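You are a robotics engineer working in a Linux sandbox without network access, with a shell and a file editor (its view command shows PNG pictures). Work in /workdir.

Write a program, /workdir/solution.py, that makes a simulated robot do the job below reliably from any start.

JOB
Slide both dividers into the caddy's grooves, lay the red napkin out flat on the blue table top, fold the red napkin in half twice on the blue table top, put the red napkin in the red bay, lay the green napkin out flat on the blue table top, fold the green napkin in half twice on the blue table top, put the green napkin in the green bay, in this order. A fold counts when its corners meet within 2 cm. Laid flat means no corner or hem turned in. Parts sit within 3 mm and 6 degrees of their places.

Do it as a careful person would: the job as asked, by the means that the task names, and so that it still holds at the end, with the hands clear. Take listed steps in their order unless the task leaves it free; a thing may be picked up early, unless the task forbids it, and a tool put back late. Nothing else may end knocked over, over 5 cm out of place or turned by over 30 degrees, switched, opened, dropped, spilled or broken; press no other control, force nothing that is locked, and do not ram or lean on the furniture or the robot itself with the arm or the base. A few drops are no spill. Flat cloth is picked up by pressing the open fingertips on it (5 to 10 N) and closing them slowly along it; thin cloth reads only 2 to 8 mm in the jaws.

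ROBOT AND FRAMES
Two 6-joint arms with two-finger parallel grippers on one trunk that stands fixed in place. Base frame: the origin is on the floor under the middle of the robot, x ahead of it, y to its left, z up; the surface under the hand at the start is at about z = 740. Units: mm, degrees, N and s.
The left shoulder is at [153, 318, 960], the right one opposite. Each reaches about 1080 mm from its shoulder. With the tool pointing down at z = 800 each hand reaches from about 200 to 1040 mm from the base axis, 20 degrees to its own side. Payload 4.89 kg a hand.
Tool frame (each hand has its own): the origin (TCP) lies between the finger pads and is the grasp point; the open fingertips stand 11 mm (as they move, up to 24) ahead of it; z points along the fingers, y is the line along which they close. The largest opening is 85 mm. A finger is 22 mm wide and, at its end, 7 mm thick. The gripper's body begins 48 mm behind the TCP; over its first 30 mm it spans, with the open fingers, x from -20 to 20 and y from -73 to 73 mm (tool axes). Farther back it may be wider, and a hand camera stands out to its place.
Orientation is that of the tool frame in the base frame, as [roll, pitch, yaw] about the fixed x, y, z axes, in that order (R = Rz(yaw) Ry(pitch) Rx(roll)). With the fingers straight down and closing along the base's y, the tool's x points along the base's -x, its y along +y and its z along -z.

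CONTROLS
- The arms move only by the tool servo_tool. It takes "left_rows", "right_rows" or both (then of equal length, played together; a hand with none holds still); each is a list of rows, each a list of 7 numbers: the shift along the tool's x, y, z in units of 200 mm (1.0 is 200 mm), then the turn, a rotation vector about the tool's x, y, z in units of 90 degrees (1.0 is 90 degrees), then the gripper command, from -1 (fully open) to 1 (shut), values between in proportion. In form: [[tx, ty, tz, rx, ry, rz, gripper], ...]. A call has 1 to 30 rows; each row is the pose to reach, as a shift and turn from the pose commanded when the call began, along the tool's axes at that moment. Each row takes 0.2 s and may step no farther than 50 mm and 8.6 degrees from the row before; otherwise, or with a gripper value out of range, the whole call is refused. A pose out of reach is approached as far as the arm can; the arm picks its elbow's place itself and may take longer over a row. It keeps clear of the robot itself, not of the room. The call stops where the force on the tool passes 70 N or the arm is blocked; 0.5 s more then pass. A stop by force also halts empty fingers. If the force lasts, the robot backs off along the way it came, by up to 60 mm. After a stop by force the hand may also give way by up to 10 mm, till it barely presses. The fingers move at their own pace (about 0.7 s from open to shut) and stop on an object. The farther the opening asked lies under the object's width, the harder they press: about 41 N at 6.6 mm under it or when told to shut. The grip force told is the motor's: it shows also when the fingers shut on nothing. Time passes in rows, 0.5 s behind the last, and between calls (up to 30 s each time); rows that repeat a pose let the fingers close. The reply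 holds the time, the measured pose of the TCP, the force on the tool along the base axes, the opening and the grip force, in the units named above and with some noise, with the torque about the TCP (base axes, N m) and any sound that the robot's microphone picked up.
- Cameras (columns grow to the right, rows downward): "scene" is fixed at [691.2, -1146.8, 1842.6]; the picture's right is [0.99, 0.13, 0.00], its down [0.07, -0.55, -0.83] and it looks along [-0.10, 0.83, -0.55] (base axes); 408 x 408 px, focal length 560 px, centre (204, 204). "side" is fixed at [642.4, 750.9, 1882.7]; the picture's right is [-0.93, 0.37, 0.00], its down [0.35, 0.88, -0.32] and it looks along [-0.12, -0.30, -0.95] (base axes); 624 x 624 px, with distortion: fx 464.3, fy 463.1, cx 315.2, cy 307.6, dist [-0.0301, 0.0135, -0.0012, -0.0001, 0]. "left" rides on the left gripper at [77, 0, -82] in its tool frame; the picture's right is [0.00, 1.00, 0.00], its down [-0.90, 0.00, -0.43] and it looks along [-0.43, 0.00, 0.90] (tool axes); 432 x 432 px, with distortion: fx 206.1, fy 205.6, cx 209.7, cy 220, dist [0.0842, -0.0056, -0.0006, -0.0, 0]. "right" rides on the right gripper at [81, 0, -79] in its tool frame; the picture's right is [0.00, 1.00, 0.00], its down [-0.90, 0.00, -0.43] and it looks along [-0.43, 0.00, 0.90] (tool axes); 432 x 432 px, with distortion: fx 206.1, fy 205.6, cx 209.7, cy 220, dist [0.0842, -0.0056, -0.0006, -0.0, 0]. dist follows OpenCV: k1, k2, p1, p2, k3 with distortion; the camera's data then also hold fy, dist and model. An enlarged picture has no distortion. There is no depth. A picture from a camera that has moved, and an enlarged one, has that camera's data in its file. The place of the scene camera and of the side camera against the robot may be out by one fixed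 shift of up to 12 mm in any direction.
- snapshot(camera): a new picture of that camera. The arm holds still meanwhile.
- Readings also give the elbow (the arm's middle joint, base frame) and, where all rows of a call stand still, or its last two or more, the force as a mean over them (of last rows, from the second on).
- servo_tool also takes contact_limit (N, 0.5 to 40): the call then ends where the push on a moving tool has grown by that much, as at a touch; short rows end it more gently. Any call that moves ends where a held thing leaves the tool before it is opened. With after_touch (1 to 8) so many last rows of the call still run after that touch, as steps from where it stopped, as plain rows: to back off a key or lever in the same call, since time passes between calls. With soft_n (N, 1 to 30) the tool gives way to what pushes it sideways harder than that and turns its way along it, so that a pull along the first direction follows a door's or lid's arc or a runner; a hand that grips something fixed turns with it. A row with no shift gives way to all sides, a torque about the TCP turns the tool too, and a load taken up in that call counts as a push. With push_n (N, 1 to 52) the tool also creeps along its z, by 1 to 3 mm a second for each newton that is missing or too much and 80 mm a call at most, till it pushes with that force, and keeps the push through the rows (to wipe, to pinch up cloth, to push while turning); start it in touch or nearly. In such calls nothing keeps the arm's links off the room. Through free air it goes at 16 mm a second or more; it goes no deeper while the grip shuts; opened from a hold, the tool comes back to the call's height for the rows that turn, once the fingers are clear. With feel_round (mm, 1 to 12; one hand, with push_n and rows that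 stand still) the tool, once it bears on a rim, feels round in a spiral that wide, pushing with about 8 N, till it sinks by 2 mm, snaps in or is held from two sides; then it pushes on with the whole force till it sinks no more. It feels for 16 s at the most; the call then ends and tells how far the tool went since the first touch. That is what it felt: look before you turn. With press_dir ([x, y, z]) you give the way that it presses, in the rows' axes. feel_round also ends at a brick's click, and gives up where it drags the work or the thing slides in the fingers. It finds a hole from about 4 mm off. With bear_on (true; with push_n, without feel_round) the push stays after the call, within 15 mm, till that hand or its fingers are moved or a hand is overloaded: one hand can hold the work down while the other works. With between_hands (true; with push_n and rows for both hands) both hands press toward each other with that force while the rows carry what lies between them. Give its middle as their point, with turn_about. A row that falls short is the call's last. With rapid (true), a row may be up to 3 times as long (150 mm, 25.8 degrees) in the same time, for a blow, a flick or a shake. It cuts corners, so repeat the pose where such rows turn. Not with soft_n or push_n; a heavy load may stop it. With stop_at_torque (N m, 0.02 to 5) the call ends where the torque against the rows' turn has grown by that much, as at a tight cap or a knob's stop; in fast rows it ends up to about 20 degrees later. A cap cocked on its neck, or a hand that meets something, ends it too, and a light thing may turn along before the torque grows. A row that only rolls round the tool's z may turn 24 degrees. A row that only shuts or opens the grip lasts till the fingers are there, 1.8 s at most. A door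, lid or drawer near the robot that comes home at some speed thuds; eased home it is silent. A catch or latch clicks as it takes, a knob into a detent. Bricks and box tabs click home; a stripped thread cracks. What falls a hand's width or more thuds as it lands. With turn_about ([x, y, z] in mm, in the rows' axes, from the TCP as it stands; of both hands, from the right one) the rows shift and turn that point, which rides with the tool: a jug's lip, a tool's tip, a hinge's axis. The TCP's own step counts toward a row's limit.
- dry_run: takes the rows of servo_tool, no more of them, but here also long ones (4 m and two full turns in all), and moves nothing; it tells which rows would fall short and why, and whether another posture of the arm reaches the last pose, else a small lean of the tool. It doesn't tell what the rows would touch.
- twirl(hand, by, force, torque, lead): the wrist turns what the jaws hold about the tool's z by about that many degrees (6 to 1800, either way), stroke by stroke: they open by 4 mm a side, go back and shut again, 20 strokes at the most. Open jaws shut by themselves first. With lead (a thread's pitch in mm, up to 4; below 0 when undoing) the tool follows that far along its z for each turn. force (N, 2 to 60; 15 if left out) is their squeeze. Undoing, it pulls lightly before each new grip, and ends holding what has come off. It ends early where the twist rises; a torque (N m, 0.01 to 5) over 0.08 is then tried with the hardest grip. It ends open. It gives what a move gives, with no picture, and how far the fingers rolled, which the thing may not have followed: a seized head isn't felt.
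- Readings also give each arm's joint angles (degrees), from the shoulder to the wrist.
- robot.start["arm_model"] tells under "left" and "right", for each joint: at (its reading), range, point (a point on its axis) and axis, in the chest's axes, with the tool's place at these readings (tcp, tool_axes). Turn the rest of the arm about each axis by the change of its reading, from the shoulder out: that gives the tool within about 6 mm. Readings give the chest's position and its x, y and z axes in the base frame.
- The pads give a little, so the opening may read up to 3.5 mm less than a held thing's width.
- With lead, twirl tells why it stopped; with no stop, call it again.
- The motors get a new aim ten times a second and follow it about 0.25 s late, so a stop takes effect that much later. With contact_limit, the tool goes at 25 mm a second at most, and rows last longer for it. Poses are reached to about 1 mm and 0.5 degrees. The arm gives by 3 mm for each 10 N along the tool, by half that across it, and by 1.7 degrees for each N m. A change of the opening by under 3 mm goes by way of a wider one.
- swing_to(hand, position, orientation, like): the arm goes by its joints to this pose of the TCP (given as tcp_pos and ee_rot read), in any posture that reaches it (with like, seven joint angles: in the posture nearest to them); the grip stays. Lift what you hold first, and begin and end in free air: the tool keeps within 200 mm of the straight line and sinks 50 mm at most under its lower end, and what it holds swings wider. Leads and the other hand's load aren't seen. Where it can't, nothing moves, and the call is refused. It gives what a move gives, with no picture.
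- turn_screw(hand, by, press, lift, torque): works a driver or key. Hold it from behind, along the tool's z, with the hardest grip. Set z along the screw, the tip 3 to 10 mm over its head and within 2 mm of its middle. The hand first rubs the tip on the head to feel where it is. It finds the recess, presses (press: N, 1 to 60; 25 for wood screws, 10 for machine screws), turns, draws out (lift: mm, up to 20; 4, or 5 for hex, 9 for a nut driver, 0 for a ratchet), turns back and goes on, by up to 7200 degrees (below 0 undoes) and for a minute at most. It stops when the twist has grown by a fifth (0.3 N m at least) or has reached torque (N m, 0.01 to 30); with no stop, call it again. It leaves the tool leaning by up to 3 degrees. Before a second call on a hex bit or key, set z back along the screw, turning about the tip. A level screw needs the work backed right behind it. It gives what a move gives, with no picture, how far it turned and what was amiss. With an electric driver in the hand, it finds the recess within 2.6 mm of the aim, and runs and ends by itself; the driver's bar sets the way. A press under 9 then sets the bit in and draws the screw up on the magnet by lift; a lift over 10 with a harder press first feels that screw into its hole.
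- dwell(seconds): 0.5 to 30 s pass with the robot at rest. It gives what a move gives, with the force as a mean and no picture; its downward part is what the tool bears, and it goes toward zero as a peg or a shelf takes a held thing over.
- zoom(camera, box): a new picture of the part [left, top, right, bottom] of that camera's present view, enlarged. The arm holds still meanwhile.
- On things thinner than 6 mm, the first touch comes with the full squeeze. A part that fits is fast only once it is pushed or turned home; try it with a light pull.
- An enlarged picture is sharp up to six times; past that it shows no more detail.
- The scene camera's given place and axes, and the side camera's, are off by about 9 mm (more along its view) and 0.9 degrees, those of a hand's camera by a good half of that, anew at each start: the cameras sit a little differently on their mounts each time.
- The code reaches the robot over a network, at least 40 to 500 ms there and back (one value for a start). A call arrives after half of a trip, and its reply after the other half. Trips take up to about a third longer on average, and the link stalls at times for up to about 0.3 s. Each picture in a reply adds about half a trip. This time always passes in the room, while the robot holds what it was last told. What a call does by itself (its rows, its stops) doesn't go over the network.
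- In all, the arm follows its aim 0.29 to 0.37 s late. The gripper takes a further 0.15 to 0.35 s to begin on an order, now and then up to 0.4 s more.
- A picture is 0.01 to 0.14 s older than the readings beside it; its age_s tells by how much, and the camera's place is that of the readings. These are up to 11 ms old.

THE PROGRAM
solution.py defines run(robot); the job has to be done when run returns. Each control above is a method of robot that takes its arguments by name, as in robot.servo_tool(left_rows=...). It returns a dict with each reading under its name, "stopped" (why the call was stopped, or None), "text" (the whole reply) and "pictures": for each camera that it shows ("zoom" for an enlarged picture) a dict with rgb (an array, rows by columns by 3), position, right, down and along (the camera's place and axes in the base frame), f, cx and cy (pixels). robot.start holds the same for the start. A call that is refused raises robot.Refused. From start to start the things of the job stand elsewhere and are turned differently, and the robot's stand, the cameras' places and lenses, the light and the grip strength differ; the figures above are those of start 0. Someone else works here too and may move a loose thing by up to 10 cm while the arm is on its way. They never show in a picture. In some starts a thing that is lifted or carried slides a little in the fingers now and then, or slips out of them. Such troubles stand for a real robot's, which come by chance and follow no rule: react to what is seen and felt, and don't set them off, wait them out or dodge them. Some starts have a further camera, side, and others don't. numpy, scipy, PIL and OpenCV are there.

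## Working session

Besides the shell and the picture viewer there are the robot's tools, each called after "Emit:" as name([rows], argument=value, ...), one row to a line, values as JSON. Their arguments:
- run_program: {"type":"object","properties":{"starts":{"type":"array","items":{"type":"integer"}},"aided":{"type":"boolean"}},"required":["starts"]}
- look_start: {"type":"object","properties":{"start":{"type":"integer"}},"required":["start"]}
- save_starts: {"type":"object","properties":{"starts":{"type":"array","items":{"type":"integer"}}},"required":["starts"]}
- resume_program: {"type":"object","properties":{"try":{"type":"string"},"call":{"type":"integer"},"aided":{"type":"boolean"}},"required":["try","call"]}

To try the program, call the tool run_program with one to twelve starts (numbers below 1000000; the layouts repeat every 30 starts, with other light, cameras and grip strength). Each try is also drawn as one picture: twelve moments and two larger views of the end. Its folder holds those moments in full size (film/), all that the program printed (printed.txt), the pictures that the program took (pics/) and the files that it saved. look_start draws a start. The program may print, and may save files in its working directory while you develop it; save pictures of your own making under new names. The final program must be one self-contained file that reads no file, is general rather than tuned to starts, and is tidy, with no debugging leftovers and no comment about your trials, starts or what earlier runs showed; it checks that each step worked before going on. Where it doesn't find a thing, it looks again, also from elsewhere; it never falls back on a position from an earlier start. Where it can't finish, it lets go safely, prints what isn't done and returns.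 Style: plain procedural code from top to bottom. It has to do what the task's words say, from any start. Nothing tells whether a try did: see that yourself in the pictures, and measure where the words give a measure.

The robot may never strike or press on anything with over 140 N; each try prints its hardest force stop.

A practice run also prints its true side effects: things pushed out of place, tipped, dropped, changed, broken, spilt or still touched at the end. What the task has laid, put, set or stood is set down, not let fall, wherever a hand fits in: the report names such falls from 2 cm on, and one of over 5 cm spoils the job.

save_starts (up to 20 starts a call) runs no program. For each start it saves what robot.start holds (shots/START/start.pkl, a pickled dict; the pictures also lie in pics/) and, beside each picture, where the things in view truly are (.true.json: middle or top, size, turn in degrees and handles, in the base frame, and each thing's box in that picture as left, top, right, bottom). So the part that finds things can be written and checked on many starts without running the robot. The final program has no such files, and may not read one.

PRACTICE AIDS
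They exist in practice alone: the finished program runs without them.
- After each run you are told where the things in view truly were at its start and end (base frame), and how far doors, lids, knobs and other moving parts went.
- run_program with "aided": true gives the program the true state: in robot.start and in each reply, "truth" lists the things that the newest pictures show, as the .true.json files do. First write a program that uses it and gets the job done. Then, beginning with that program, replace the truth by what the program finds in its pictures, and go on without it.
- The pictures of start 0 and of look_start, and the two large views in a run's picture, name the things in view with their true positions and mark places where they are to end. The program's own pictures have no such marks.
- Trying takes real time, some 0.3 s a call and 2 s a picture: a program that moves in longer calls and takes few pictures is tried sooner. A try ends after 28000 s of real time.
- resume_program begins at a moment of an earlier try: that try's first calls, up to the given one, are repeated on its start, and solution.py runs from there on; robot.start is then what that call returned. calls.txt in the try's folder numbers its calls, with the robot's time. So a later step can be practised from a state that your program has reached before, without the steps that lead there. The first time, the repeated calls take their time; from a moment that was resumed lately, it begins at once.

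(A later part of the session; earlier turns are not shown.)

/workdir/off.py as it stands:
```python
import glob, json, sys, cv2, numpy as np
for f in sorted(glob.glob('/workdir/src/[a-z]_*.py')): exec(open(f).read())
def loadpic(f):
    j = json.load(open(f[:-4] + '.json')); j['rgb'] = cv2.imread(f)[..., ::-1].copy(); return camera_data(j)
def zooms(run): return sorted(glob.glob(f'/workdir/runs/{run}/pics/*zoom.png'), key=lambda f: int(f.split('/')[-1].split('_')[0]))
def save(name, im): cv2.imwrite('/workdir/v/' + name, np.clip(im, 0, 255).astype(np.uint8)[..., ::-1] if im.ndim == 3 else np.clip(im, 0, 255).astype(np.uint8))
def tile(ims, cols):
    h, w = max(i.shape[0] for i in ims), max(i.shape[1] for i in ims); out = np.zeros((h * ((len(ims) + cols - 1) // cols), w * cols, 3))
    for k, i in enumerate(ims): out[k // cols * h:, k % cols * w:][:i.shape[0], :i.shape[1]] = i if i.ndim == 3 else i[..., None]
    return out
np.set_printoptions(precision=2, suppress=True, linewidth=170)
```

```bash
cd /workdir && cat src/c_caddy.py src/d_table.py && ls runs | tail -20
```

```text
# ---------------------------------------------------------------- the caddy

SIDE = {'red': -1, 'green': 1}
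FELT = vec(34.4, 217.7, 95.6)  # from the caddy's middle to a felt's near edge, far edge and side edges
WALL = 39                # height of the walls over the felt
GROOVE = 22.5            # from the caddy's middle to that of a groove


def felt_colour(rgb, colour):
    """About 1 on felt of this colour, about 0 on wood and on the table."""
    red, green, blue = np.moveaxis(cv2.GaussianBlur(rgb.astype(np.float32), (0, 0), 0.7) + 3, -1, 0)
    tint = (green * green - red * blue) / (green * green + red * blue)
    return (tint - np.median(tint[abs(tint) < 0.2])) * SIDE[colour] * 2


def felt_border(picture, colour, near):
    """Pixels on the border of the felt that lies about the point near."""
    strength = cv2.resize(felt_colour(picture['rgb'], colour), None, fx=3, fy=3, interpolation=cv2.INTER_CUBIC)
    within = np.zeros(strength.shape, np.uint8)
    cv2.fillPoly(within, [cv2.convexHull((project(picture, square(near[:2], 320, near[2])) * 3).astype(np.int32))], 1)
    level = 0.45
    for _ in range(2):
        mask = largest(cv2.morphologyEx((strength > level) * within, cv2.MORPH_OPEN, np.ones((9, 9))))
        if mask.sum() < 5000:
            return np.zeros((0, 2))
        level = np.median(strength[mask]) * 0.5
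    border = (outline(mask)[::6] + 0.5) / 3 - 0.5
    return border[((border > 3) & (border < len(picture['rgb']) - 4)).all(1)]


def beyond_edges(points, colour, caddy):
    """How far points lie beyond each of the four edges of a felt; caddy is x, y, z, heading."""
    along, points = towards(caddy[3]) * SIDE[colour], points - caddy[:2]
    ahead, aside = points @ along, cross(along, points)
    return np.stack([FELT[0] - ahead, ahead - FELT[1], aside - FELT[2], -aside - FELT[2]], -1)


def fit_felts(borders, caddy, free):
    """Fit the caddy to felt borders (picture, colour, pixels), and with free the camera's error too."""
    def beyond(values):
        return [beyond_edges(on_plane(corrected(picture, values[4:]), pixels, values[2]), colour, values)
                for picture, colour, pixels in borders]

    def misfit(changed):
        values[moving] = changed
        return np.vstack(beyond(values))[np.flatnonzero(clear), edge[clear]]

    values = vec(caddy, np.zeros(6))
    moving = [0, 1, 3]
    for scale in (20, 8, 3, 1, 0.4):
        edge = np.vstack(beyond(values)).argmax(1)
        eyes = [np.tile(beyond_edges(picture['position'][:2], colour, values), (len(pixels), 1))
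                for picture, colour, pixels in borders]
        clear = (edge == 0) | (np.vstack(eyes)[np.arange(len(edge)), edge] < 0)
        fit = optimize.least_squares(misfit, values[moving], loss='cauchy', f_scale=scale, max_nfev=20)
        values[moving] = fit.x
        if free:
            moving = [0, 1, 3, *range(4, 10)]
    return values, np.median(abs(fit.fun))


def bay_middle(caddy, colour):
    return vec(caddy[:2] + towards(caddy[3]) * SIDE[colour] * FELT[:2].mean(), caddy[2])


def caddy_shape(caddy, z, margin=0):
    """The corners of the caddy's outside at height z."""
    along, across = towards(caddy[3]) * (FELT[1] + 13 + margin), towards(caddy[3] + 90) * (FELT[2] + 13 + margin)
    return [vec(caddy[:2] + i * along + j * across, z) for i in (-1, 1) for j in (-1, 1)]


def beyond_caddy(points):
    """How far points lie outside the caddy."""
    along, points = towards(world['caddy'][3]), points - world['caddy'][:2]
    return np.maximum(abs(points @ along) - FELT[1], abs(cross(along, points)) - FELT[2]) - 13


def felt_borders(picture, caddy):
    return [(picture, colour, felt_border(picture, colour, bay_middle(caddy, colour))) for colour in SIDE]


def spot_caddy(view):
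    """The caddy's rough place from its two felts, or None."""
    middles = []
    for colour in SIDE:
        mask = (felt_colour(view['rgb'], colour) > 0.5) & view['seen']
        mask = largest(ndimage.binary_opening(mask, iterations=int(20 / view['step'])))
        if mask.sum() * view['step'] ** 2 < 8000:
            return None
        middles.append(view['places'][mask].mean(0))
    return vec((middles[0] + middles[1]) / 2, world['z'] + 6, heading(middles[1] - middles[0]))


def calibrate(hand):
    """Measure how the hand's camera sits on its mount, from views of the caddy with the hand turned and leaned."""
    caddy, side = world['caddy'], -1 if hand == 'left' else 1
    borders = []
    for yaw, lean, shift in ((0, (15, 0), 90), (-90, (0, 0), 60), (0, (0, 0), -100), (90, (0, 15), -120), (90, (0, 0), 110)):
        lean = vec(lean) * (1, side)
        middle = caddy[:2] + shift * towards(wrap(caddy[3], -90, 180)) + 50 * towards(yaw * side)
        place = vec(middle, caddy[2]) + leaning(lean).apply([0, 0, 270])
        go(hand, to(place[:2], place[2], yaw * side, lean, 85))
        borders += felt_borders(photo(hand, square(caddy[:2], 380, caddy[2])), caddy)
    if sum(len(pixels) > 50 for _, _, pixels in borders) < 7:
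        return False
    values, misfit = fit_felts(borders, caddy, free=True)
    if misfit > 0.5 or norm(values[4:7]) > 35:
        return False
    world['caddy'] = values[:4]
    world['error', hand] = world['error', hand] + values[4:]
    return True


def measure_caddy(hand):
    """The caddy's place as seen from where the hand is, or None if it is not made out."""
    caddy = world['caddy']
    borders = felt_borders(photo(hand, square(caddy[:2], 330, caddy[2])), caddy)
    if min(len(pixels) for _, _, pixels in borders) < 50:
        return None
    values, misfit = fit_felts(borders, caddy, free=False)
    return values[:4] if misfit < 0.8 else None


def caddy_shift(caddy):
    return norm(caddy[:2] - world['caddy'][:2]) + 2 * abs(caddy[3] - world['caddy'][3])


def check_caddy():
    """Measure the caddy with the left camera right above its middle. Returns whether it was made out."""
    for height in (190, 240, 300, 190):
        caddy = world['caddy']
        go('left', to(z=max(aim['left'][2], caddy[2] + 150)),
           to(caddy[:2], caddy[2] + height, wrap(caddy[3] - 90, -160, 180), (0, 0), 85))
        caddy = measure_caddy('left')
        if caddy is not None:
            shift, world['caddy'] = caddy_shift(caddy), caddy
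            if shift < 8:
                return True
    return False


def caddy_pixels(picture, margin):
    """Where the caddy shows in a picture."""
    mask = np.zeros(picture['rgb'].shape[:2], np.uint8)
    corners = [caddy_shape(world['caddy'], world['z'] + z, margin) for z in (0, 6 + WALL)]
    cv2.fillPoly(mask, [cv2.convexHull(project(picture, np.vstack(corners)).astype(np.int32))], 1)
    return mask


# ---------------------------------------------------------------- the table

AREA = vec(250, -250), vec(1000, 950)  # what is searched in front of the robot


def warmth(view):
    """About 0 on the blue table, 0.2 on white cloth and 0.4 on wood, whatever the camera's colour cast."""
    red, green, blue = np.moveaxis(cv2.GaussianBlur(view['rgb'], (0, 0), 0.6) + 3, -1, 0)
    warm = (red - blue) / (red + blue) + 0.15 * np.clip((red - 240) / 15, 0, 1)
    lit = view['seen'] & (green > 0.4 * np.median(green[view['seen']])) & (green < 1.35 * blue)
    bluest = np.percentile(warm[lit], 10)
    return warm - np.median(warm[lit & (warm < bluest + 0.08)])


def on_table(places, margin=0):
    return ((places > world['table'][0] + margin) & (places < world['table'][1] - margin)).all(-1)


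def park(hand):
    side = 1 if hand == 'left' else -1
    go(hand, to(z=max(aim[hand][2], world['z'] + 130), lean=(0, 0)))
    go(hand, to((440, 130 + 480 * side), world['z'] + 320, 0, (0, 0)))


def survey(attempt=0):
    """A top view of the whole table with the left camera. Notes its edges and the caddy, and returns it, or None."""
    if aim['right'][1] > -300:
        park('right')
    place = vec(520, 350) + [(0, 0), (-30, -110), (-30, 110)][attempt % 3]
    go('left', to(z=max(aim['left'][2], world['z'] + 260)), to(place, world['z'] + 480, 0, (0, 0), 85))
    picture = photo('left')
    view = top_view(picture, *AREA, world['z'], 3.0)
    view['picture'] = picture
    view['bare'] = largest(ndimage.binary_opening((warmth(view) < 0.09) & view['seen'], iterations=2))
    if view['bare'].sum() * view['step'] ** 2 < 100000:
        return None
    world['table'] = np.percentile(view['places'][view['bare']], [0.1, 99.9], axis=0)
    caddy = spot_caddy(view)
    if 'caddy' not in world and caddy is not None:
        world['caddy'] = caddy
    return view


def find_bearings():
    """Measure the table, the caddy and both hand cameras."""
    world['z'] = 740.0
    for attempt in range(3):
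        world.pop('caddy', None)
        if survey(attempt) is not None and 'caddy' in world and calibrate('left'):
            park('left')
            done = calibrate('right')
            park('right')
            if done and check_caddy():
                world['empty caddy'] = caddy_view()
                return True
    return False


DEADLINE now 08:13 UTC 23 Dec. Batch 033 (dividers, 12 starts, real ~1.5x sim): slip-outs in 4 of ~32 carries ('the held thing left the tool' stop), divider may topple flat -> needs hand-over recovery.
Divider pivots in jaws (<6 N at one end) -> 12 deg trap. Held/seated divider hides felt inner edges -> measure caddy with empty hand above the middle. Table touch with shut fingers gave one 70 N spike -> dropped (table z=740 always).
Arm static error up to 1-3 mm after a move (no ringing), settle needs a loop. Overexposed cameras exist (start 3 left).
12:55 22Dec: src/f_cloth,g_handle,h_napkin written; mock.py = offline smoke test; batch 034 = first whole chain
038_start4
039_start4
040_start4
041_start4
042_start4
043_start4
044_start4
045_start4
046_start0
046_start1
046_start10
046_start11
046_start2
046_start3
046_start4
046_start5
046_start6
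046_start7
046_start8
046_start9
```

```bash
cd /workdir && cat src/e_divider.py && cat views.py corners.py brief.py last.sh mk.sh && nproc && free -g
```

```text
# ---------------------------------------------------------------- the dividers

LENGTH, THICK, TALL = 198, 10, 52
GRIP_DEPTH = 26  # of the fingertips under a divider's top


def wood_view(picture, low, high, step, lying=False):
    """A top view at the height of a divider's upper face, with how much each place looks like wood on the table."""
    view = top_view(picture, low, high, world['z'] + (THICK if lying else TALL), step)
    usable = view['seen'] & (cv2.remap(caddy_pixels(picture, 2), view['pixels'], None, cv2.INTER_NEAREST) == 0)
    usable &= on_table(on_plane(picture, view['pixels'], world['z']), 6)
    wood = np.clip((warmth(view) - 0.05) / 0.27, 0, 1) * usable
    return dict(view, wood=wood.astype(np.float32), usable=usable * 1.0, width=TALL if lying else THICK)


def spot_dividers(view, least=0.7):
    """Rough places of the dividers on the table, as x, y, heading."""
    half = int(LENGTH / 2 / view['step']) + 6
    offsets = np.dstack(np.mgrid[-half:half + 1, -half:half + 1]) * view['step']
    headings = np.arange(-180, 0, 2.0)
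    scores = []
    for angle in headings:
        beside = abs(offsets @ towards(angle)) < LENGTH / 2
        aside = abs(offsets @ towards(angle + 90)) - view['width'] / 2
        core, flanks = beside & (aside < -1.5), beside & (aside > 17) & (aside < 25)
        kernel = core / core.sum() - 0.4 * flanks / flanks.sum()
        scores.append(cv2.filter2D(view['wood'], -1, kernel.astype(np.float32), borderType=cv2.BORDER_CONSTANT))
    best, turn = np.max(scores, 0), np.argmax(scores, 0)
    bars = []
    while best.max() > least and len(bars) < 3:
        index = np.unravel_index(np.argmax(best), best.shape)
        bars.append(vec(view['places'][index], wrap(headings[turn[index]], -160, 180)))
        offset = view['places'] - bars[-1][:2]
        best[(abs(cross(towards(bars[-1][2]), offset)) < 25) & (norm(offset) < 120)] = 0
    return bars


def bar_score(view, bar, rim):
    """How well the outline of a divider's upper face at x, y, heading parts wood from table."""
    along, across = towards(bar[2]) * LENGTH / 2, towards(bar[2] + 90) * view['width'] / 2
    steps, score = np.linspace(-1, 1, 41)[:, None], 0
    for out, run in ((along, across * 0.6), (-along, across * 0.6), (across, along * 0.96), (-across, along * 0.96)):
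        edge, depths = bar[:2] + out + steps * run, np.linspace(0.2, 1, 4)[:, None, None] * rim * unit(out)
        contrast = sample(view, view['wood'], edge - depths * min(1, 8 / rim)) - sample(view, view['wood'], edge + depths)
        score += (contrast * sample(view, view['usable'], edge + unit(out) * (rim + 2))).mean()
    return score / 4


def aim_at_divider(bar):
    """Hover over a divider and measure it until the hand is right above it. Returns its place and whether it lies."""
    for _ in range(5):
        go('left', to(bar[:2], world['z'] + 220, bar[2], (0, 0), 85))
        picture = photo('left', square(bar[:2], 250, world['z'] + TALL))
        for lying, least in ((True, 0.8), (False, 0.7)):
            bars = spot_dividers(wood_view(picture, bar[:2] - 150, bar[:2] + 150, 2.0, lying), least)
            bars = [other for other in bars if norm(other[:2] - bar[:2]) < (35 if lying else 130)]
            if bars:
                break
        else:
            return None, False
        found = min(bars, key=lambda other: norm(other[:2] - bar[:2]))
        found[2] = wrap(found[2], bar[2] - 90, 180)
        view = wood_view(picture, found[:2] - 125, found[:2] + 125, 0.5, lying)
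        for rim in (12, 5, 2.5):
            simplex = found + np.vstack([np.zeros(3), np.diag([1, 1, 0.4])]) * rim / 2
            found = optimize.minimize(lambda guess: -bar_score(view, guess, rim), found, method='Nelder-Mead',
                                      options=dict(initial_simplex=simplex, xatol=0.03, fatol=1e-4)).x
        if norm(found[:2] - bar[:2]) < 3 and abs(found[2] - bar[2]) < 2:
            return found, lying
        bar = vec(found[:2], wrap(found[2], -160, 180))
    return None, False


def holds(hand, width):
    return abs(reading(hand, 'gripper_width') - width) < 4


def grasp_divider(bar):
    """Grip the standing divider at its middle and lift it. Returns its middle along the hand's heading, or None."""
    top = world['z'] + TALL
    go('left', to(bar[:2], top + 12, bar[2], opening=32))
    if not go('left', to(z=top - GRIP_DEPTH), step=5, contact_limit=8):
        settle('left', within=0.7)
        go('left', to(opening=0), to(), to())
        offset = (bar[:2] - measured_pose('left')[0][:2]) @ towards(bar[2])
        if holds('left', THICK) and not go('left', to(z=top + TALL + 14 - GRIP_DEPTH), step=25):
            return offset
    let_go('left')
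    return None


def let_go(hand):
    """Open a hand round a divider and rise clear."""
    go(hand, to(opening=32), to(), to(), to(z=max(aim[hand][2], world['z'] + 150)))


def set_divider_down(hand, place, yaw):
    """Stand the held divider on the table."""
    go(hand, to(z=max(aim[hand][2], world['z'] + 2 * TALL + 14 - GRIP_DEPTH)), step=15)
    go(hand, to(place, yaw=yaw, lean=(0, 0)), to(z=world['z'] + TALL - GRIP_DEPTH + 25), step=30)
    if holds(hand, THICK):
        go(hand, to(z=world['z'] + TALL - GRIP_DEPTH - 12), step=4, contact_limit=12)
    let_go(hand)


def stand_up(bar, place):
    """Take a divider that lies on its side, pass it to the right hand and stand it at a place on the table."""
    go('left', to(bar[:2] - 45 * towards(bar[2]), world['z'] + 25, bar[2], opening=75))
    settle('left', within=0.7)
    if not go('left', to(z=world['z'] + 1.5 - tip_rise(TALL)), step=5, contact_limit=8):
        go('left', to(opening=0), to(), to())
    if holds('left', TALL):
        go('left', to(z=world['z'] + 90), to((430, 280), world['z'] + 130, 0, (0, -45)), step=25)
    if holds('left', TALL):
        slant = np.sqrt(0.5)
        grip = aim['left'][:3] + (75, 7 * slant, 7 * slant)
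        ready = grip + 70 * vec(0, -slant, slant)
        go('right', to(ready[:2] - (0, 120), ready[2] + 100, 180, (0, 45), 40), to(ready[:2], ready[2]))
        if holds('left', TALL) and not go('right', to(grip[:2], grip[2]), step=5, contact_limit=8):
            go('right', to(opening=0), to(), to())
        if holds('right', THICK):
            go('left', to(opening=80), to(), to(), to(by=(0, 70, 70)), to(by=(0, 150, 60), lean=(0, 0)))
            set_divider_down('right', place - (0, 30), 90)
        else:
            go('right', to(opening=40), to(), to(ready[:2], ready[2]))
        park('right')
    if holds('left', TALL):
        go('left', to(bar[:2] - 45 * towards(bar[2]), world['z'] + 90, bar[2], (0, 0)), to(z=world['z'] + 25), step=25)
        go('left', to(z=world['z'] - 5), step=4, contact_limit=6)
    go('left', to(opening=80), to(), to(), to(z=max(aim['left'][2], world['z'] + 150)))


def groove(colour):
    """The middle of the groove beside a bay and the hand's heading along it."""
    caddy = world['caddy']
    return vec(caddy[:2] + towards(caddy[3]) * SIDE[colour] * GROOVE, wrap(caddy[3] - 90, -160, 180))


def slide_in(colour, offset):
    """Lower the held divider into a groove, feeling for it. Returns whether it went in."""
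    seated = world['caddy'][2] + TALL - GRIP_DEPTH
    place = groove(colour)
    middle = place[:2] - offset * towards(place[2])
    if go('left', to(middle, seated + TALL + 14, place[2]), step=30):
        return False
    caddy = measure_caddy('left')
    trace('held check', caddy)
    if caddy is not None and caddy_shift(caddy) > 12:
        return False
    go('left', to(z=seated + WALL + 6), step=25)
    settle('left')
    free = vec(reading('left', 'ft_torque')[:2])
    stopped = go('left', to(z=seated + WALL - 7), step=3, contact_limit=4)
    twist = norm(vec(reading('left', 'ft_torque')[:2]) - free)
    trace('probe', bool(stopped), twist, reading('left', 'force'), aim['left'][2] - seated)
    if not holds('left', THICK):
        return False
    if stopped or twist > 0.12:
        spiral = [to(middle + 1.3 * turn * towards(360 * turn)) for turn in np.linspace(0.25, 2, 15)]
        go('left', to(by=(0, 0, -1.5)), *spiral, to(middle))
    go('left', to(z=seated - 6), step=5, contact_limit=6)
    trace('down', aim['left'][2] - seated, reading('left', 'force'), reading('left', 'ft_torque'))
    return holds('left', THICK) and aim['left'][2] < seated + 11


def divider_sits(colour):
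    """Press on the divider's top with the shut fingers; it must stand at the height of one that is home."""
    place, top = groove(colour), world['caddy'][2] + TALL
    home = False
    for shift in (0, 70, -70, 0):
        go('left', to(z=max(aim['left'][2], top + 45)), to(place[:2] + shift * towards(place[2]), top + 45, place[2], opening=0))
        go('left', to(z=top + (35 if shift else 20)))
        touched = go('left', to(z=top - 6), step=4, contact_limit=14 if shift else 8)
        trace('sits', colour, shift, bool(touched), aim['left'][2] - top)
        home = bool(touched) and not shift and abs(aim['left'][2] - top) < 2.5
        if home or not (touched or shift):
            break
    go('left', to(z=top + 120))
    return home


def caddy_view(picture=None):
    """A top view of the caddy and its surroundings at the height of its walls, with how bright the wood in it is."""
    caddy = world['caddy']
    if picture is None:
        go('left', to(z=max(aim['left'][2], caddy[2] + 150)), to(caddy[:2] + (0, 30), caddy[2] + 290, -90, (0, 0), 85))
        picture = photo('left')
    view = top_view(picture, caddy[:2] - (300, 170), caddy[:2] + 300, caddy[2] + WALL, 2.0)
    view['seen'] &= (view['pixels'][..., 1] < picture.get('fingers', 1e9) - 8) & on_table(view['places'], -20)
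    wooden = (warmth(view) > 0.15) & (abs(felt_colour(view['rgb'], 'red')) < 0.25)
    view['wood'] = view['rgb'][..., 1] / np.median(view['rgb'][..., 1][view['seen']]) * wooden * view['seen']
    return view


def off_caddy(bar):
    """How far a divider is from the caddy."""
    return beyond_caddy(bar[:2] + np.outer(np.linspace(-0.5, 0.5, 21), LENGTH * towards(bar[2]))).min()


def stray_divider(home, picture=None):
    """A divider that rests in or on the caddy but is not home. Returns its place and whether it lies."""
    view, empty = caddy_view(picture), world['empty caddy']
    before = ndimage.maximum_filter(empty['wood'] * (beyond_caddy(view['places']) < 10), 3)
    new = (view['wood'] > 1.1 * before) & empty['seen']
    for colour in home:
        offset = view['places'] - groove(colour)[:2]
        new &= (abs(cross(towards(groove(colour)[2]), offset)) > 10) | (norm(offset) > 105)
    wood = ndimage.binary_opening(new, np.ones((2, 2))).astype(np.float32)
    world['dbg'] = wood
    for lying in (True, False):
        for bar in spot_dividers(dict(view, wood=wood, width=TALL if lying else THICK), 0.55):
            if off_caddy(bar) < 20:
                return bar, lying
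    return None, False


def free_spot(view):
    """Where a divider can be stood on the table, across the robot's front."""
    room = ndimage.distance_transform_edt(view['bare']) * view['step']
    return max((vec(x, y) for x in range(410, 580, 20) for y in (300, 325, 350)),
               key=lambda place: sample(view, room, place + np.outer(np.linspace(-100, 100, 9), (0, 1))).min())


def clear_stray(bar, lying, place):
    """Feel for a stray divider's top, lift it off the caddy and set it down at a place on the table."""
    width, depth, floor = (TALL, 11, world['z'] + 1.5) if lying else (THICK, GRIP_DEPTH, world['z'] + 8)
    for shift in (0, -65, 65):
        point = bar[:2] + shift * towards(bar[2])
        go('left', to(z=max(aim['left'][2], world['z'] + 130)), to(point, world['z'] + 115, bar[2], (0, 0), 0))
        go('left', to(z=floor), step=4, contact_limit=3)
        top = aim['left'][2]
        trace('tap', top)
        if top < world['z'] + (THICK - 3 if lying else TALL - 3):
            continue
        go('left', to(z=world['z'] + 115), to(opening=width + 22), to(), to(z=top + 15))
        go('left', to(z=max(top - depth, floor) - tip_rise(width)), step=4, contact_limit=6)
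        go('left', to(opening=0), to(), to())
        trace('stray', bar, lying, top, aim['left'][2], reading('left', 'gripper_width'))
        if holds('left', width) and not go('left', to(z=world['z'] + 115), step=6, contact_limit=12):
            go('left', to(place + (0, shift), yaw=-90), to(z=world['z'] + 75), step=30)
            if holds('left', width):
                go('left', to(z=world['z'] - tip_rise(width)), step=4, contact_limit=10)
            go('left', to(opening=width + 22), to(), to(), to(z=world['z'] + 150))
            return
        go('left', to(opening=width + 22), to(), to())
    go('left', to(z=world['z'] + 130))


def fit_divider(colour, home):
    """Take a divider from the table and slide it into the groove beside a bay."""
    for attempt in range(12):
        view = survey(attempt) if check_caddy() else None
        trace('caddy', world['caddy'])
        if not view:
            continue
        bars = [bar for bar in spot_dividers(wood_view(view['picture'], *AREA, 3.0)) if off_caddy(bar) > 0]
        bar, lying = stray_divider(home) if len(bars) + len(home) < 2 else (None, False)
        if bar is not None:
            clear_stray(bar, lying, free_spot(view))
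            continue
        if not bars:
            continue
        bar, lying = aim_at_divider(min(bars, key=lambda other: other[0]))
        trace('divider', bar, lying)
        if lying:
            stand_up(bar, free_spot(view))
            continue
        offset = None if bar is None else grasp_divider(bar)
        if offset is None:
            continue
        if not slide_in(colour, offset) and holds('left', THICK):
            set_divider_down('left', bar[:2], bar[2])
            continue
        go('left', to(opening=24), to(), to())
        if off_caddy(vec(aim['left'][:2], aim['left'][3])) < -60 and divider_sits(colour):
            return True
    return False


"""views.py run tag [cols] [half]: top views of the saved VIEW moments with truth corners (cyan) and found ones (yellow)."""
exec(open('/workdir/off.py').read()); import pickle, re
def load(f):
    d = pickle.load(open(f, 'rb')); world.update(d['world']); return d
def files(run, tag): return sorted(glob.glob(f'/workdir/runs/{run}_start*/*_{tag}.pkl'), key=lambda f: (int(re.findall(r'start(\d+)', f)[0]), f))
def draw(f, half=210, px=400):
    d = load(f); c = np.array(d['truth'][0], float) if d['truth'] else np.zeros((0, 3))
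    mid = (d['box'][0] + d['box'][1]) / 2 if d['box'] else c[:, :2].mean(0); step = 2 * half / px
    v = cloth_view(d['picture'], d['colour'], mid - half, mid + half)
    if v and 'bay' not in f: mid = (v['outline'].min(0) + v['outline'].max(0)) / 2
    if 'bay' in f: mid = bay_middle(world['caddy'], d['colour'])[:2]
    im = np.ascontiguousarray(np.clip(top_view(d['picture'], mid - half, mid + half, 747 if 'bay' in f else 741, step)['rgb'], 0, 255).astype(np.uint8)[:px, :px])
    P = lambda p: tuple(int(k) for k in ((p[:2] - mid + half) / step)[::-1])
    for i, p in enumerate(c): cv2.circle(im, P(p), 3, (0, 255, 255), 1); cv2.putText(im, str(i), P(p + (-4, 4, 0)), 0, 0.45, (0, 0, 200), 1)
    for k in (find_corners(v) if v and 'bay' not in f else []): cv2.line(im, P(k['tip']), P(k['tip'] - 12 * towards(k['inward'])), (255, 255, 0), 1); cv2.putText(im, '%d' % (k['score'] * 100), P(k['tip'] - 22 * towards(k['inward']) + (4, -8)), 0, 0.4, (255, 255, 0), 1)
    cv2.putText(im, re.findall(r'start(\d+)', f)[0] + ' ' + f.split('/')[-1][:-4] + (' %.2f' % v['area'] if v else ''), (3, 13), 0, 0.45, (255, 255, 255), 1)
    return im
if __name__ == '__main__':
    a = sys.argv; save('a.png', tile([draw(f, int(a[4]) if len(a) > 4 else 210, int(a[5]) if len(a) > 5 else 400) for t in a[2].split(',') for f in files(a[1], t)], int(a[3]) if len(a) > 3 else 4))
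exec(open('/workdir/off.py').read()); import pickle, re
ims=[]
for s in sys.argv[2:]:
    L=open(f'runs/{sys.argv[1]}_start{s}/log.txt').read().split('\n'); act=''; prev=None; items=[]
    for i,l in enumerate(L):
        if ' uncurl ' in l: act+='U'+l.split()[-1]
        if ' rubbed' in l: act+='R'
        if ' mend ' in l: act+=l.split(' mend ')[1][:12]
        m=re.search(r'VIEW (\d+_corner)',l)
        if m and 'short' in L[i+2]:
            tip=vec(*map(float,re.search(r'array\(\[(.*?)\]',L[i+2])[1].split(','))); short=float(re.search(r"'short': ([\d.]+)",L[i+2])[1]); inw=float(re.search(r"'inward': ([-\d.]+)",L[i+2])[1])
            if short>=5 or act:
                d=pickle.load(open(f'runs/{sys.argv[1]}_start{s}/{m[1]}.pkl','rb')); world.update(d['world'])
                u=towards(inw); g=np.mgrid[0:150,0:150]*0.7; P=tip+(g[0][...,None]-15)*towards(inw-45)+(g[1][...,None]-15)*towards(inw+45)
                px=project(d['picture'],np.dstack([P,np.full((150,150),741.)])).astype(np.float32); im=cv2.remap(d['picture']['rgb'],px,None,cv2.INTER_LINEAR)
                z=''
                if d['truth']:
                    c=np.array(d['truth'][0],float); k=np.argmin(norm(c[:,:2]-tip)); q=((c[k,:2]-tip)@np.array([towards(inw+45),towards(inw-45)]).T+15)/0.7
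                    cv2.circle(im,(int(q[0]),int(q[1])),3,(0,255,255),1); z=f'#{k} z{c[k,2]-741:.0f}'
                im[-26:]=0; cv2.putText(im,f'{s}:{m[1][:2]} c{short:.0f} {z}',(2,135),0,0.4,(255,255,255),1); cv2.putText(im,act,(2,147),0,0.4,(255,255,0),1); ims.append(im)
            act=''
save('a.png',tile(ims,12))
import sys,re
for s in sys.argv[2:]:
    print('==',s); on=False; out=[]
    L=open(f'/workdir/runs/{sys.argv[1]}_start{s}/log.txt').read().split('\n')
    for i,l in enumerate(L):
        if l.startswith('VARIANT'): on=True; out.append('\n#'+re.findall(r"'colour': '(\w+)",l)[0]); continue
        if not on: continue
        m=re.match(r'(\d+) \[\d+\] (.*)',l)
        if 'STOP' in l: out.append('STOP:'+('slip' if 'left the tool' in l else 'force' if 'force on' in l else 'reach '+''.join(re.findall(r'(\w+) hand out.*?\(row \d+: ([^(;]*)',l)[0]) if 'reach' in l else l[:60]))
        if not m: continue
        t=m[2]
        if t.startswith('VIEW'):
            n=t.split()[1]
            if 'corner' not in n: out.append(('\n  ' if 'heap' in n else '')+n+f'@{m[1]}:'+t.split()[2])
        elif t.startswith('corner'): out.append('c%s'%(round(float(re.findall(r"'short': ([\d.]+)",t)[0])) if 'short' in t else 'None'))
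        elif t.startswith('uncurl'): out.append('U'+t.split()[1])
        elif t.startswith('rubbed'): out.append('R')
        elif t.startswith('shut'): out.append('p'+'/'.join(x.split(', ')[2] for x in re.findall(r'\((.*?)\)',t)))
        elif t.startswith('box'): out.append('box'+re.findall(r'array\((\[.*?\])\)',t)[1].replace(' ',''))
        elif t.startswith('put down'): out.append('PUT')
    print(' '.join(out))
#!/bin/bash
# last.sh cols size : montage of the newest run's own zooms
d=$(ls -d runs/*/ | tail -1); tail -1 $d/calls.txt
python3 mont.py v/a.png ${1:-3} ${2:-500} $(ls $d/pics/*zoom.png | tail -${3:-12})
#!/bin/bash
cat src/[a-z]_*.py src/dev.py e.py > solution.py; python3 -m pyflakes solution.py 2>/dev/null; python3 -c "import ast;ast.parse(open('/workdir/solution.py').read())"
2
               total        used        free      shared  buff/cache   available
Mem:               3           0           3           0           0           3
Swap:              0           0           0
```

```bash
cd /workdir && for s in 0 1 11 2 3 5; do echo == $s; grep -E "^STATE|fold 2 at" runs/046_start$s/log.txt | cut -c1-170 | head -12; done; grep -A0 "shut" runs/046_start0/log.txt | cut -c1-150 | head -12
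```

```text
== 0
STATE 367 strip [[552, 194, 741], [550, 495, 742], [549, 501, 742], [546, 199, 741]] 307.0 751.0 []
367 [604] fold 2 at [402.  346.6] [555.7 345.9]
STATE 384 gathered [[561, 220, 741], [552, 473, 742], [551, 480, 742], [556, 222, 741]] 260.0 759.0 []
STATE 404 shut [[567, 248, 742], [558, 446, 742], [557, 462, 742], [562, 246, 741]] 216.0 785.0 [2.3, 2.9]
STATE 406 hang [[566, 332, 777], [556, 360, 773], [549, 360, 754], [556, 350, 771]] 40.0 917.0 [2.3, 2.9]
STATE 416 laid [[383, 203, 742], [382, 213, 741], [365, 213, 741], [381, 207, 742]] 21.0 787.0 [2.3, 3.4]
STATE 430 packet [[382, 203, 742], [382, 213, 741], [364, 213, 741], [380, 207, 742]] 21.0 757.0 []
STATE 454 scooped [[381, 203, 742], [381, 212, 741], [363, 213, 741], [379, 206, 742]] 21.0 758.0 [4.2, 7.2]
STATE 456 hang [[418, 199, 841], [432, 218, 824], [433, 224, 809], [428, 208, 839]] 43.0 973.0 [4.2, 2.5]
STATE 466 in [[418, -49, 747], [410, -35, 747], [392, -31, 747], [417, -46, 747]] 32.0 772.0 [4.2, 2.5]
STATE 477 bay [[442, -55, 750], [434, -50, 747], [415, -43, 747], [441, -55, 747]] 30.0 786.0 []
== 1
STATE 501 strip [[550, 200, 741], [548, 496, 742], [547, 501, 742], [547, 202, 741]] 301.0 750.0 []
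501 [727] fold 2 at [401.6 346.2] [554.1 349.4]
STATE 533 gathered [[551, 222, 741], [548, 476, 742], [547, 481, 742], [549, 223, 741]] 259.0 767.0 []
STATE 546 shut [[550, 248, 741], [549, 453, 742], [545, 466, 742], [543, 240, 741]] 226.0 784.0 [2.4, 2.7]
STATE 548 hang [[547, 347, 777], [545, 354, 772], [539, 361, 756], [527, 355, 758]] 29.0 918.0 [2.4, 2.7]
STATE 559 laid [[380, 224, 743], [383, 219, 741], [363, 226, 741], [364, 236, 741]] 25.0 788.0 [2.4, 2.7]
STATE 575 packet [[382, 223, 743], [384, 218, 741], [365, 225, 741], [365, 235, 741]] 25.0 759.0 []
== 11
STATE 337 strip [[540, 189, 742], [550, 487, 743], [548, 493, 743], [542, 192, 741]] 304.0 752.0 []
337 [547] fold 2 at [397. 343.] [547.5 339.3]
STATE 353 gathered [[547, 212, 742], [548, 467, 742], [547, 473, 743], [549, 212, 741]] 261.0 757.0 []
STATE 377 shut [[557, 244, 742], [555, 441, 743], [553, 454, 743], [557, 240, 741]] 214.0 784.0 [2.6, 2.7]
STATE 380 hang [[556, 318, 779], [552, 356, 775], [543, 362, 758], [555, 336, 769]] 50.0 917.0 [2.6, 2.7]
STATE 390 laid [[384, 205, 744], [382, 209, 741], [365, 210, 741], [379, 204, 743]] 20.0 785.0 [2.6, 2.7]
STATE 406 packet [[384, 205, 743], [382, 209, 741], [365, 210, 741], [379, 204, 742]] 20.0 756.0 []
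STATE 419 scooped [[373, 209, 743], [373, 211, 741], [356, 215, 741], [368, 208, 743]] 18.0 757.0 [2.5, 2.1]
STATE 422 hang [[410, 214, 827], [425, 218, 822], [427, 267, 787], [417, 266, 788]] 69.0 974.0 [2.5, 2.1]
STATE 431 in [[394, -25, 748], [391, -23, 747], [368, 36, 773], [378, 36, 773]] 71.0 773.0 [2.5, 2.1]
STATE 443 bay [[395, -24, 748], [391, -23, 747], [368, 36, 773], [378, 36, 773]] 70.0 773.0 []
== 2
== 3
STATE 404 strip [[528, 181, 744], [553, 484, 741], [544, 490, 741], [520, 189, 741]] 309.0 752.0 []
404 [648] fold 2 at [395.  345.5] [544. 335.]
STATE 417 gathered [[526, 202, 744], [546, 466, 741], [537, 471, 741], [525, 208, 741]] 269.0 768.0 []
STATE 446 shut [[531, 226, 744], [544, 444, 741], [533, 454, 741], [528, 228, 741]] 228.0 784.0 [4.2, 11.2]
STATE 448 hang [[531, 334, 758], [543, 344, 767], [525, 349, 753], [525, 340, 752]] 24.0 916.0 [4.2, 3.2]
STATE 458 laid [[368, 227, 746], [376, 217, 741], [364, 231, 741], [363, 231, 741]] 19.0 786.0 [4.2, 3.4]
STATE 472 packet [[368, 227, 746], [377, 217, 741], [364, 231, 741], [363, 231, 741]] 20.0 753.0 []
STATE 487 scooped [[360, 241, 746], [364, 228, 741], [353, 243, 741], [351, 246, 741]] 22.0 755.0 [1.9, 2.3]
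STATE 490 hang [[400, 243, 826], [411, 218, 821], [415, 306, 765], [405, 333, 770]] 126.0 972.0 [1.9, 2.3]
STATE 498 in [[396, -7, 748], [393, -12, 748], [336, 85, 778], [345, 106, 790]] 134.0 819.0 [1.9, 2.3]
STATE 508 bay [[395, -7, 748], [392, -12, 747], [337, 86, 790], [349, 106, 798]] 136.0 812.0 []
STATE 727 strip [[526, 192, 741], [525, 497, 742], [525, 502, 741], [506, 214, 740]] 310.0 754.0 []
== 5
STATE 515 strip [[548, 196, 742], [548, 492, 746], [545, 498, 746], [546, 197, 741]] 302.0 756.0 []
515 [934] fold 2 at [400.  344.9] [552.2 348.5]
STATE 530 gathered [[549, 217, 744], [550, 469, 746], [547, 476, 747], [548, 218, 741]] 259.0 763.0 []
STATE 566 shut [[543, 236, 744], [546, 453, 746], [541, 462, 748], [542, 235, 741]] 227.0 784.0 [2.5, 10.7]
STATE 569 hang [[528, 349, 759], [545, 356, 769], [513, 361, 743], [504, 353, 741]] 50.0 917.0 [2.5, 10.7]
STATE 579 laid [[368, 234, 741], [387, 211, 741], [339, 256, 741], [338, 271, 741]] 77.0 786.0 [2.5, 2.1]
STATE 593 packet [[368, 236, 742], [388, 212, 741], [340, 257, 741], [339, 272, 741]] 77.0 758.0 []
STATE 607 scooped [[368, 229, 741], [387, 208, 741], [337, 251, 741], [335, 266, 741]] 78.0 761.0 [1.8, 1.8]
STATE 611 hang [[417, 230, 831], [419, 227, 827], [440, 295, 780], [434, 308, 780]] 95.0 975.0 [1.8, 1.8]
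STATE 619 in [[399, -29, 747], [417, -20, 748], [372, 54, 747], [384, 69, 753]] 99.0 787.0 [1.8, 1.8]
STATE 630 bay [[400, -29, 747], [416, -20, 748], [372, 53, 747], [384, 69, 753]] 99.0 786.0 []
151 [173] shut {'left': (1.6, 3.6, 2.1, 41.2)}
--
182 [267] shut {'right': (2.8, 5.5, 0.0, 32.7)}
--
192 [295] shut {'right': (3.5, 6.1, 1.4, 40.9)}
--
214 [389] shut {'left': (1.5, 5.4, 2.0, 40.4)}
--
346 [561] shut {'left': (2.1, 7.0, 2.1, 40.9), 'right': (4.0, 7.0, 1.8, 41.1)}
--
384 [642] shut {'left': (1.5, 0.8, 16.7, 0.0), 'right': (2.3, 7.3, 16.8, 1.3)}
--
```

```bash
cd /workdir && for s in 0 1 2 3 4 5 7 8 10 11; do grep -A1 -E "carried.*\[740.0, 4|carried.*\[380.0, 4" runs/046_start$s/log.txt | grep -v "^--" | paste - - | sed -E 's/\[[0-9]+\] carried//; s/ +/ /g' | cut -c1-200 | head -4; done
```

```text
195 {'left': ([740.0, 474.0, 1000.0], 2.1), 'right': ([740.0, 186.0, 1000.0], 1.4)}	 ([[751, 190, 986], [763, 322, 786], [725, 490, 940], [725, 368, 819]], 0.2, 1013.0)
217 {'left': ([380.0, 453.0, 1060.0], 2.0), 'right': ([380.0, 247.0, 1060.0], 1.4)}	 ([[394, 254, 1043], [389, 465, 1037], [353, 508, 823], [361, 239, 816]], 0.18, 1071.0)
546 {'left': ([740.0, 480.0, 1000.0], 2.2), 'right': ([740.0, 180.0, 1000.0], 1.9)}	 ([[740, 179, 995], [778, 312, 810], [679, 476, 954], [748, 371, 860]], 0.23, 1017.0)
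574 {'left': ([380.0, 461.0, 1060.0], 2.1), 'right': ([380.0, 239.0, 1060.0], 1.9)}	 ([[382, 237, 1057], [386, 468, 1041], [353, 495, 811], [377, 223, 817]], 0.2, 1079.0)
293 {'left': ([740.0, 474.0, 1000.0], 1.8), 'right': ([740.0, 186.0, 1000.0], 1.5)}	 ([[740, 185, 996], [759, 310, 785], [721, 484, 940], [726, 363, 828]], 0.21, 1012.0)
318 {'left': ([380.0, 453.0, 1060.0], 1.9), 'right': ([380.0, 247.0, 1060.0], 1.5)}	 ([[379, 248, 1057], [392, 463, 1035], [361, 509, 822], [355, 236, 821]], 0.19, 1072.0)
600 {'left': ([740.0, 474.0, 1000.0], 1.9), 'right': ([740.0, 186.0, 1000.0], 1.7)}	 None
623 {'left': ([380.0, 453.0, 1060.0], 2.4), 'right': ([380.0, 247.0, 1060.0], 1.7)}	 None
891 {'left': ([740.0, 474.0, 1000.0], 1.5), 'right': ([740.0, 186.0, 1000.0], 2.1)}	 None
247 {'left': ([740.0, 474.0, 1000.0], 2.1), 'right': ([740.0, 186.0, 1000.0], 2.0)}	 ([[733, 182, 984], [759, 321, 782], [732, 476, 937], [715, 376, 827]], 0.21, 1012.0)
269 {'left': ([380.0, 453.0, 1060.0], 1.5), 'right': ([380.0, 247.0, 1060.0], 2.0)}	 ([[382, 234, 1049], [399, 471, 1034], [372, 519, 841], [339, 240, 806]], 0.2, 1073.0)
583 {'left': ([740.0, 480.0, 1000.0], 2.4), 'right': ([740.0, 180.0, 1000.0], 1.8)}	 ([[733, 164, 994], [713, 339, 797], [685, 484, 929], [715, 379, 861]], 0.18, 1016.0)
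605 {'left': ([380.0, 461.0, 1060.0], 2.1), 'right': ([380.0, 239.0, 1060.0], 1.8)}	 ([[386, 225, 1058], [384, 467, 1044], [351, 496, 808], [349, 233, 822]], 0.21, 1070.0)
219 {'left': ([740.0, 474.0, 1000.0], 1.8), 'right': ([740.0, 186.0, 1000.0], 1.6)}	 ([[730, 153, 982], [753, 322, 791], [719, 477, 939], [723, 358, 828]], 0.15, 1011.0)
243 {'left': ([380.0, 453.0, 1060.0], 2.1), 'right': ([380.0, 247.0, 1060.0], 1.6)}	 ([[394, 215, 1044], [388, 464, 1049], [363, 491, 816], [327, 233, 819]], 0.19, 1073.0)
208 {'left': ([740.0, 474.0, 1000.0], 2.0), 'right': ([740.0, 186.0, 1000.0], 1.4)}	 ([[736, 188, 971], [759, 311, 785], [717, 495, 950], [724, 352, 827]], 0.19, 1013.0)
232 {'left': ([380.0, 453.0, 1060.0], 1.9), 'right': ([380.0, 247.0, 1060.0], 1.4)}	 ([[375, 246, 1029], [391, 464, 1036], [345, 489, 815], [347, 214, 839]], 0.19, 1073.0)
388 {'left': ([740.0, 474.0, 1000.0], 1.4), 'right': ([740.0, 186.0, 1000.0], 1.7)}	 ([[738, 177, 967], [740, 313, 768], [745, 515, 963], [699, 355, 846]], 0.17, 1009.0)
412 {'left': ([380.0, 453.0, 1060.0], 1.4), 'right': ([380.0, 247.0, 1060.0], 1.7)}	 ([[378, 238, 1025], [387, 471, 1034], [321, 485, 823], [336, 218, 832]], 0.19, 1071.0)
271 {'left': ([740.0, 474.0, 1000.0], 1.9), 'right': ([740.0, 186.0, 1000.0], 1.4)}	 ([[731, 178, 986], [772, 321, 784], [726, 480, 952], [725, 370, 822]], 0.19, 1015.0)
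303 {'left': ([380.0, 453.0, 1060.0], 1.6), 'right': ([380.0, 247.0, 1060.0], 1.4)}	 ([[383, 234, 1048], [397, 469, 1042], [348, 511, 819], [335, 244, 806]], 0.18, 1069.0)
232 {'left': ([740.0, 474.0, 1000.0], 2.0), 'right': ([740.0, 186.0, 1000.0], 1.5)}	 ([[731, 179, 985], [750, 320, 782], [725, 482, 941], [714, 364, 826]], 0.21, 1014.0)
267 {'left': ([380.0, 453.0, 1060.0], 1.9), 'right': ([380.0, 247.0, 1060.0], 1.5)}	 ([[380, 235, 1050], [391, 467, 1024], [359, 509, 828], [335, 242, 809]], 0.21, 1068.0)
546 {'left': ([740.0, 480.0, 1000.0], 2.0), 'right': ([740.0, 180.0, 1000.0], 1.6)}	 ([[722, 169, 1000], [725, 329, 782], [717, 521, 971], [726, 359, 890]], 0.15, 1019.0)
578 {'left': ([380.0, 461.0, 1060.0], 2.1), 'right': ([380.0, 239.0, 1060.0], 1.6)}	 ([[375, 219, 1062], [386, 467, 1046], [340, 486, 809], [334, 219, 864]], 0.16, 1077.0)
214 {'left': ([740.0, 474.0, 1000.0], 2.2), 'right': ([740.0, 186.0, 1000.0], 0.1)}	 ([[721, 160, 981], [741, 337, 773], [728, 481, 947], [714, 375, 838]], 0.22, 1012.0)
282 {'left': ([740.0, 474.0, 1000.0], 2.2), 'right': ([740.0, 186.0, 1000.0], 2.0)}	 ([[709, 468, 999], [732, 188, 959], [725, 297, 786], [781, 495, 945]], 0.21, 1023.0)
225 {'left': ([740.0, 474.0, 1000.0], 2.1), 'right': ([740.0, 186.0, 1000.0], 2.0)}	 ([[748, 184, 987], [756, 323, 786], [730, 480, 939], [722, 366, 821]], 0.19, 1014.0)
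251 {'left': ([380.0, 453.0, 1060.0], 1.6), 'right': ([380.0, 247.0, 1060.0], 2.0)}	 ([[393, 245, 1047], [391, 475, 1040], [337, 503, 825], [380, 225, 807]], 0.2, 1070.0)
569 {'left': ([740.0, 480.0, 1000.0], 1.4), 'right': ([740.0, 180.0, 1000.0], 1.6)}	 ([[697, 515, 969], [746, 338, 782], [748, 168, 996], [766, 385, 870]], 0.17, 1024.0)
593 {'left': ([380.0, 461.0, 1060.0], 1.4), 'right': ([380.0, 239.0, 1060.0], 1.6)}	 ([[314, 502, 822], [388, 473, 1062], [396, 235, 1058], [349, 234, 826]], 0.22, 1074.0)
```

```bash
cd /workdir && python3 views.py 046 laid 6 200 300 && cat mock.py | head -40 && cat /tmp/t.py
```

```text
"""Kinematic mock: runs solution.py's motion code with a drawn planar scene; reports row limits and reach."""
import sys, os, pickle, numpy as np, cv2
from scipy.spatial.transform import Rotation as R
sys.path.insert(0, '/workdir'); import kin
class Mock:
    class Refused(Exception): pass
    def __init__(s):
        s.start = pickle.load(open('/workdir/shots/0/start.pkl', 'rb')); s.t = 0; s.pose = {}; s.q = {}; s.w = {}; s.held = 2.0; s.cam = {}; s.polys = []; s.bars = [(576, 360, -58, 0), (692, 323, -92, 0)]; s.ik = True
        for h in ('left', 'right'):
            s.pose[h] = (np.array(s.start[h+'_tcp_pos'], float), R.from_euler('xyz', s.start[h+'_ee_rot'], degrees=True).as_matrix()); s.q[h] = np.array(s.start[h+'_joint angles']); s.w[h] = 85
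            p = s.start['pictures'][h]; P, A = s.pose[h]; s.cam[h] = (A.T@(np.array(p['position'])-P), A.T@np.array([p['right'], p['down'], p['along']]).T)
    def reply(s, stopped=None):
        r = dict(clock=s.t, text='', stopped=stopped, pictures={})
        for h, (P, A) in s.pose.items():
            r.update({h+'_tcp_pos': P.tolist(), h+'_ee_rot': R.from_matrix(A).as_euler('xyz', degrees=True).tolist(), h+'_force': [0, 0, 7], h+'_ft_torque': [0, 0, 0], h+'_gripper_width': max(s.w[h], s.held), h+'_grip_force': 41, h+'_joint angles': s.q[h].tolist()})
        return r
    def dwell(s, seconds): s.t += seconds; return s.reply()
    def servo_tool(s, left_rows=None, right_rows=None, **o):
        for h, rows in (('left', left_rows), ('right', right_rows)):
            if not rows: continue
            assert len(rows) <= 30
            P0, A0 = s.pose[h]; bad = None
            for i, r in enumerate(rows):
                P = P0+A0@np.array(r[:3])*200; A = A0@R.from_rotvec(np.array(r[3:6])*90, degrees=True).as_matrix()
                assert np.linalg.norm(P-s.pose[h][0]) <= 50 and R.from_matrix(A.T@s.pose[h][1]).magnitude() <= np.radians(8.6), (h, i)
                s.pose[h] = P, A; s.w[h] = (1-r[6])*42.5
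                if s.ik and (i % 3 == 0 or i == len(rows)-1):
                    s.q[h], e, pts = kin.ik(h, P, A, s.q[h])
                    if e > 3 or abs(s.q[h][6]) > 168: bad = (h, round(s.t), P.round(), s.q[h].round(), round(e, 1))
            if bad: print('REACH', *bad)
        if left_rows and right_rows: assert len(left_rows) == len(right_rows)
        s.t += 0.2*len(left_rows or right_rows)+0.8
        return s.reply()
    def zoom(s, camera, box):
        P, A = s.pose[camera]; C, B = P+A@s.cam[camera][0], A@s.cam[camera][1]; k = 432/(box[2]-box[0]); f = 206*k; cx, cy = (210-box[0])*k, (220-box[1])*k
        u, v = np.meshgrid(np.arange(432)+.5, np.arange(432)+.5); d = np.dstack([(u-cx)/f, (v-cy)/f, np.ones_like(u)])@B.T
        def at(z): return C[:2]+d[..., :2]*(z-C[2])/d[..., 2:]
        im = np.full((432, 432, 3), (190, 130, 80), np.uint8); p = at(740)
        im[((p > (329, -92)) & (p < (887, 852))).all(-1)] = (110, 140, 165)
        p = at(746)-(589, 45); im[(abs(p) < (230, 108)).all(-1)] = (170, 120, 70)
exec(open('/workdir/mock.py').read())
print(find_bearings(), world['caddy'], world['table'], robot.t)
robot.held=10; robot.bars=[(570,100,-88,0),(692,323,-92,0)]
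view=survey(); bar,l=stray_divider([]); print(bar,l); clear_stray(bar,l,free_spot(view))
robot.bars=[]; robot.held=2
for colour,poly,kinds in (('red',(490,680,-11,130,170),('two','corner','hook','one')),('green',(740,660,8,130,170),('two','corner','one'))):
    V['colour']=colour; robot.polys=[poly+(colour,)]; V['back']=15*(colour=='red'); V['end lean']=-25*(colour=='red')
    view=find_napkin(colour)
    _look=look
    def look(hand,colour,centre,size,yaw=0):
        robot.polys=[(555,275,0,120,120,colour)] if hand=='right' else [(500,345,45,170,170,colour)]
        return _look(hand,colour,centre,size,yaw)
    _f=find_corners; find_corners=lambda v: sorted(_f(v),key=lambda c: min(norm(c['tip']-(495,215)),norm(c['tip']-(618,345))))
    print(spread_out(colour,view), robot.t); look=_look; find_corners=_f
    robot.polys=[(562,347,3,300,300,colour)]; view=look('left',colour,(560,350),420); print(is_box(view,0,(300,300),20,22))
    middle, axis, sizes = view['box']
    for turn in (135,45,-45,-135):
        near=middle - norm(sizes) / 2 * towards(axis + turn); print(mend_corner(colour, near, axis + turn))
        c=dict(tip=near,inward=axis+turn,short=22); uncurl(c); rub_out(c)
    robot.polys=[(478,347,-2,150,300,colour)]; view=fold_once(colour,view); print(bool(view),robot.t)
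    robot.polys=[(476,290,1,150,150,colour)]; view=fold_again(colour,view); print(bool(view),robot.t)
    for V['stow'] in kinds: print(V['stow'], stow(colour,view), robot.t)
    put_down()
```

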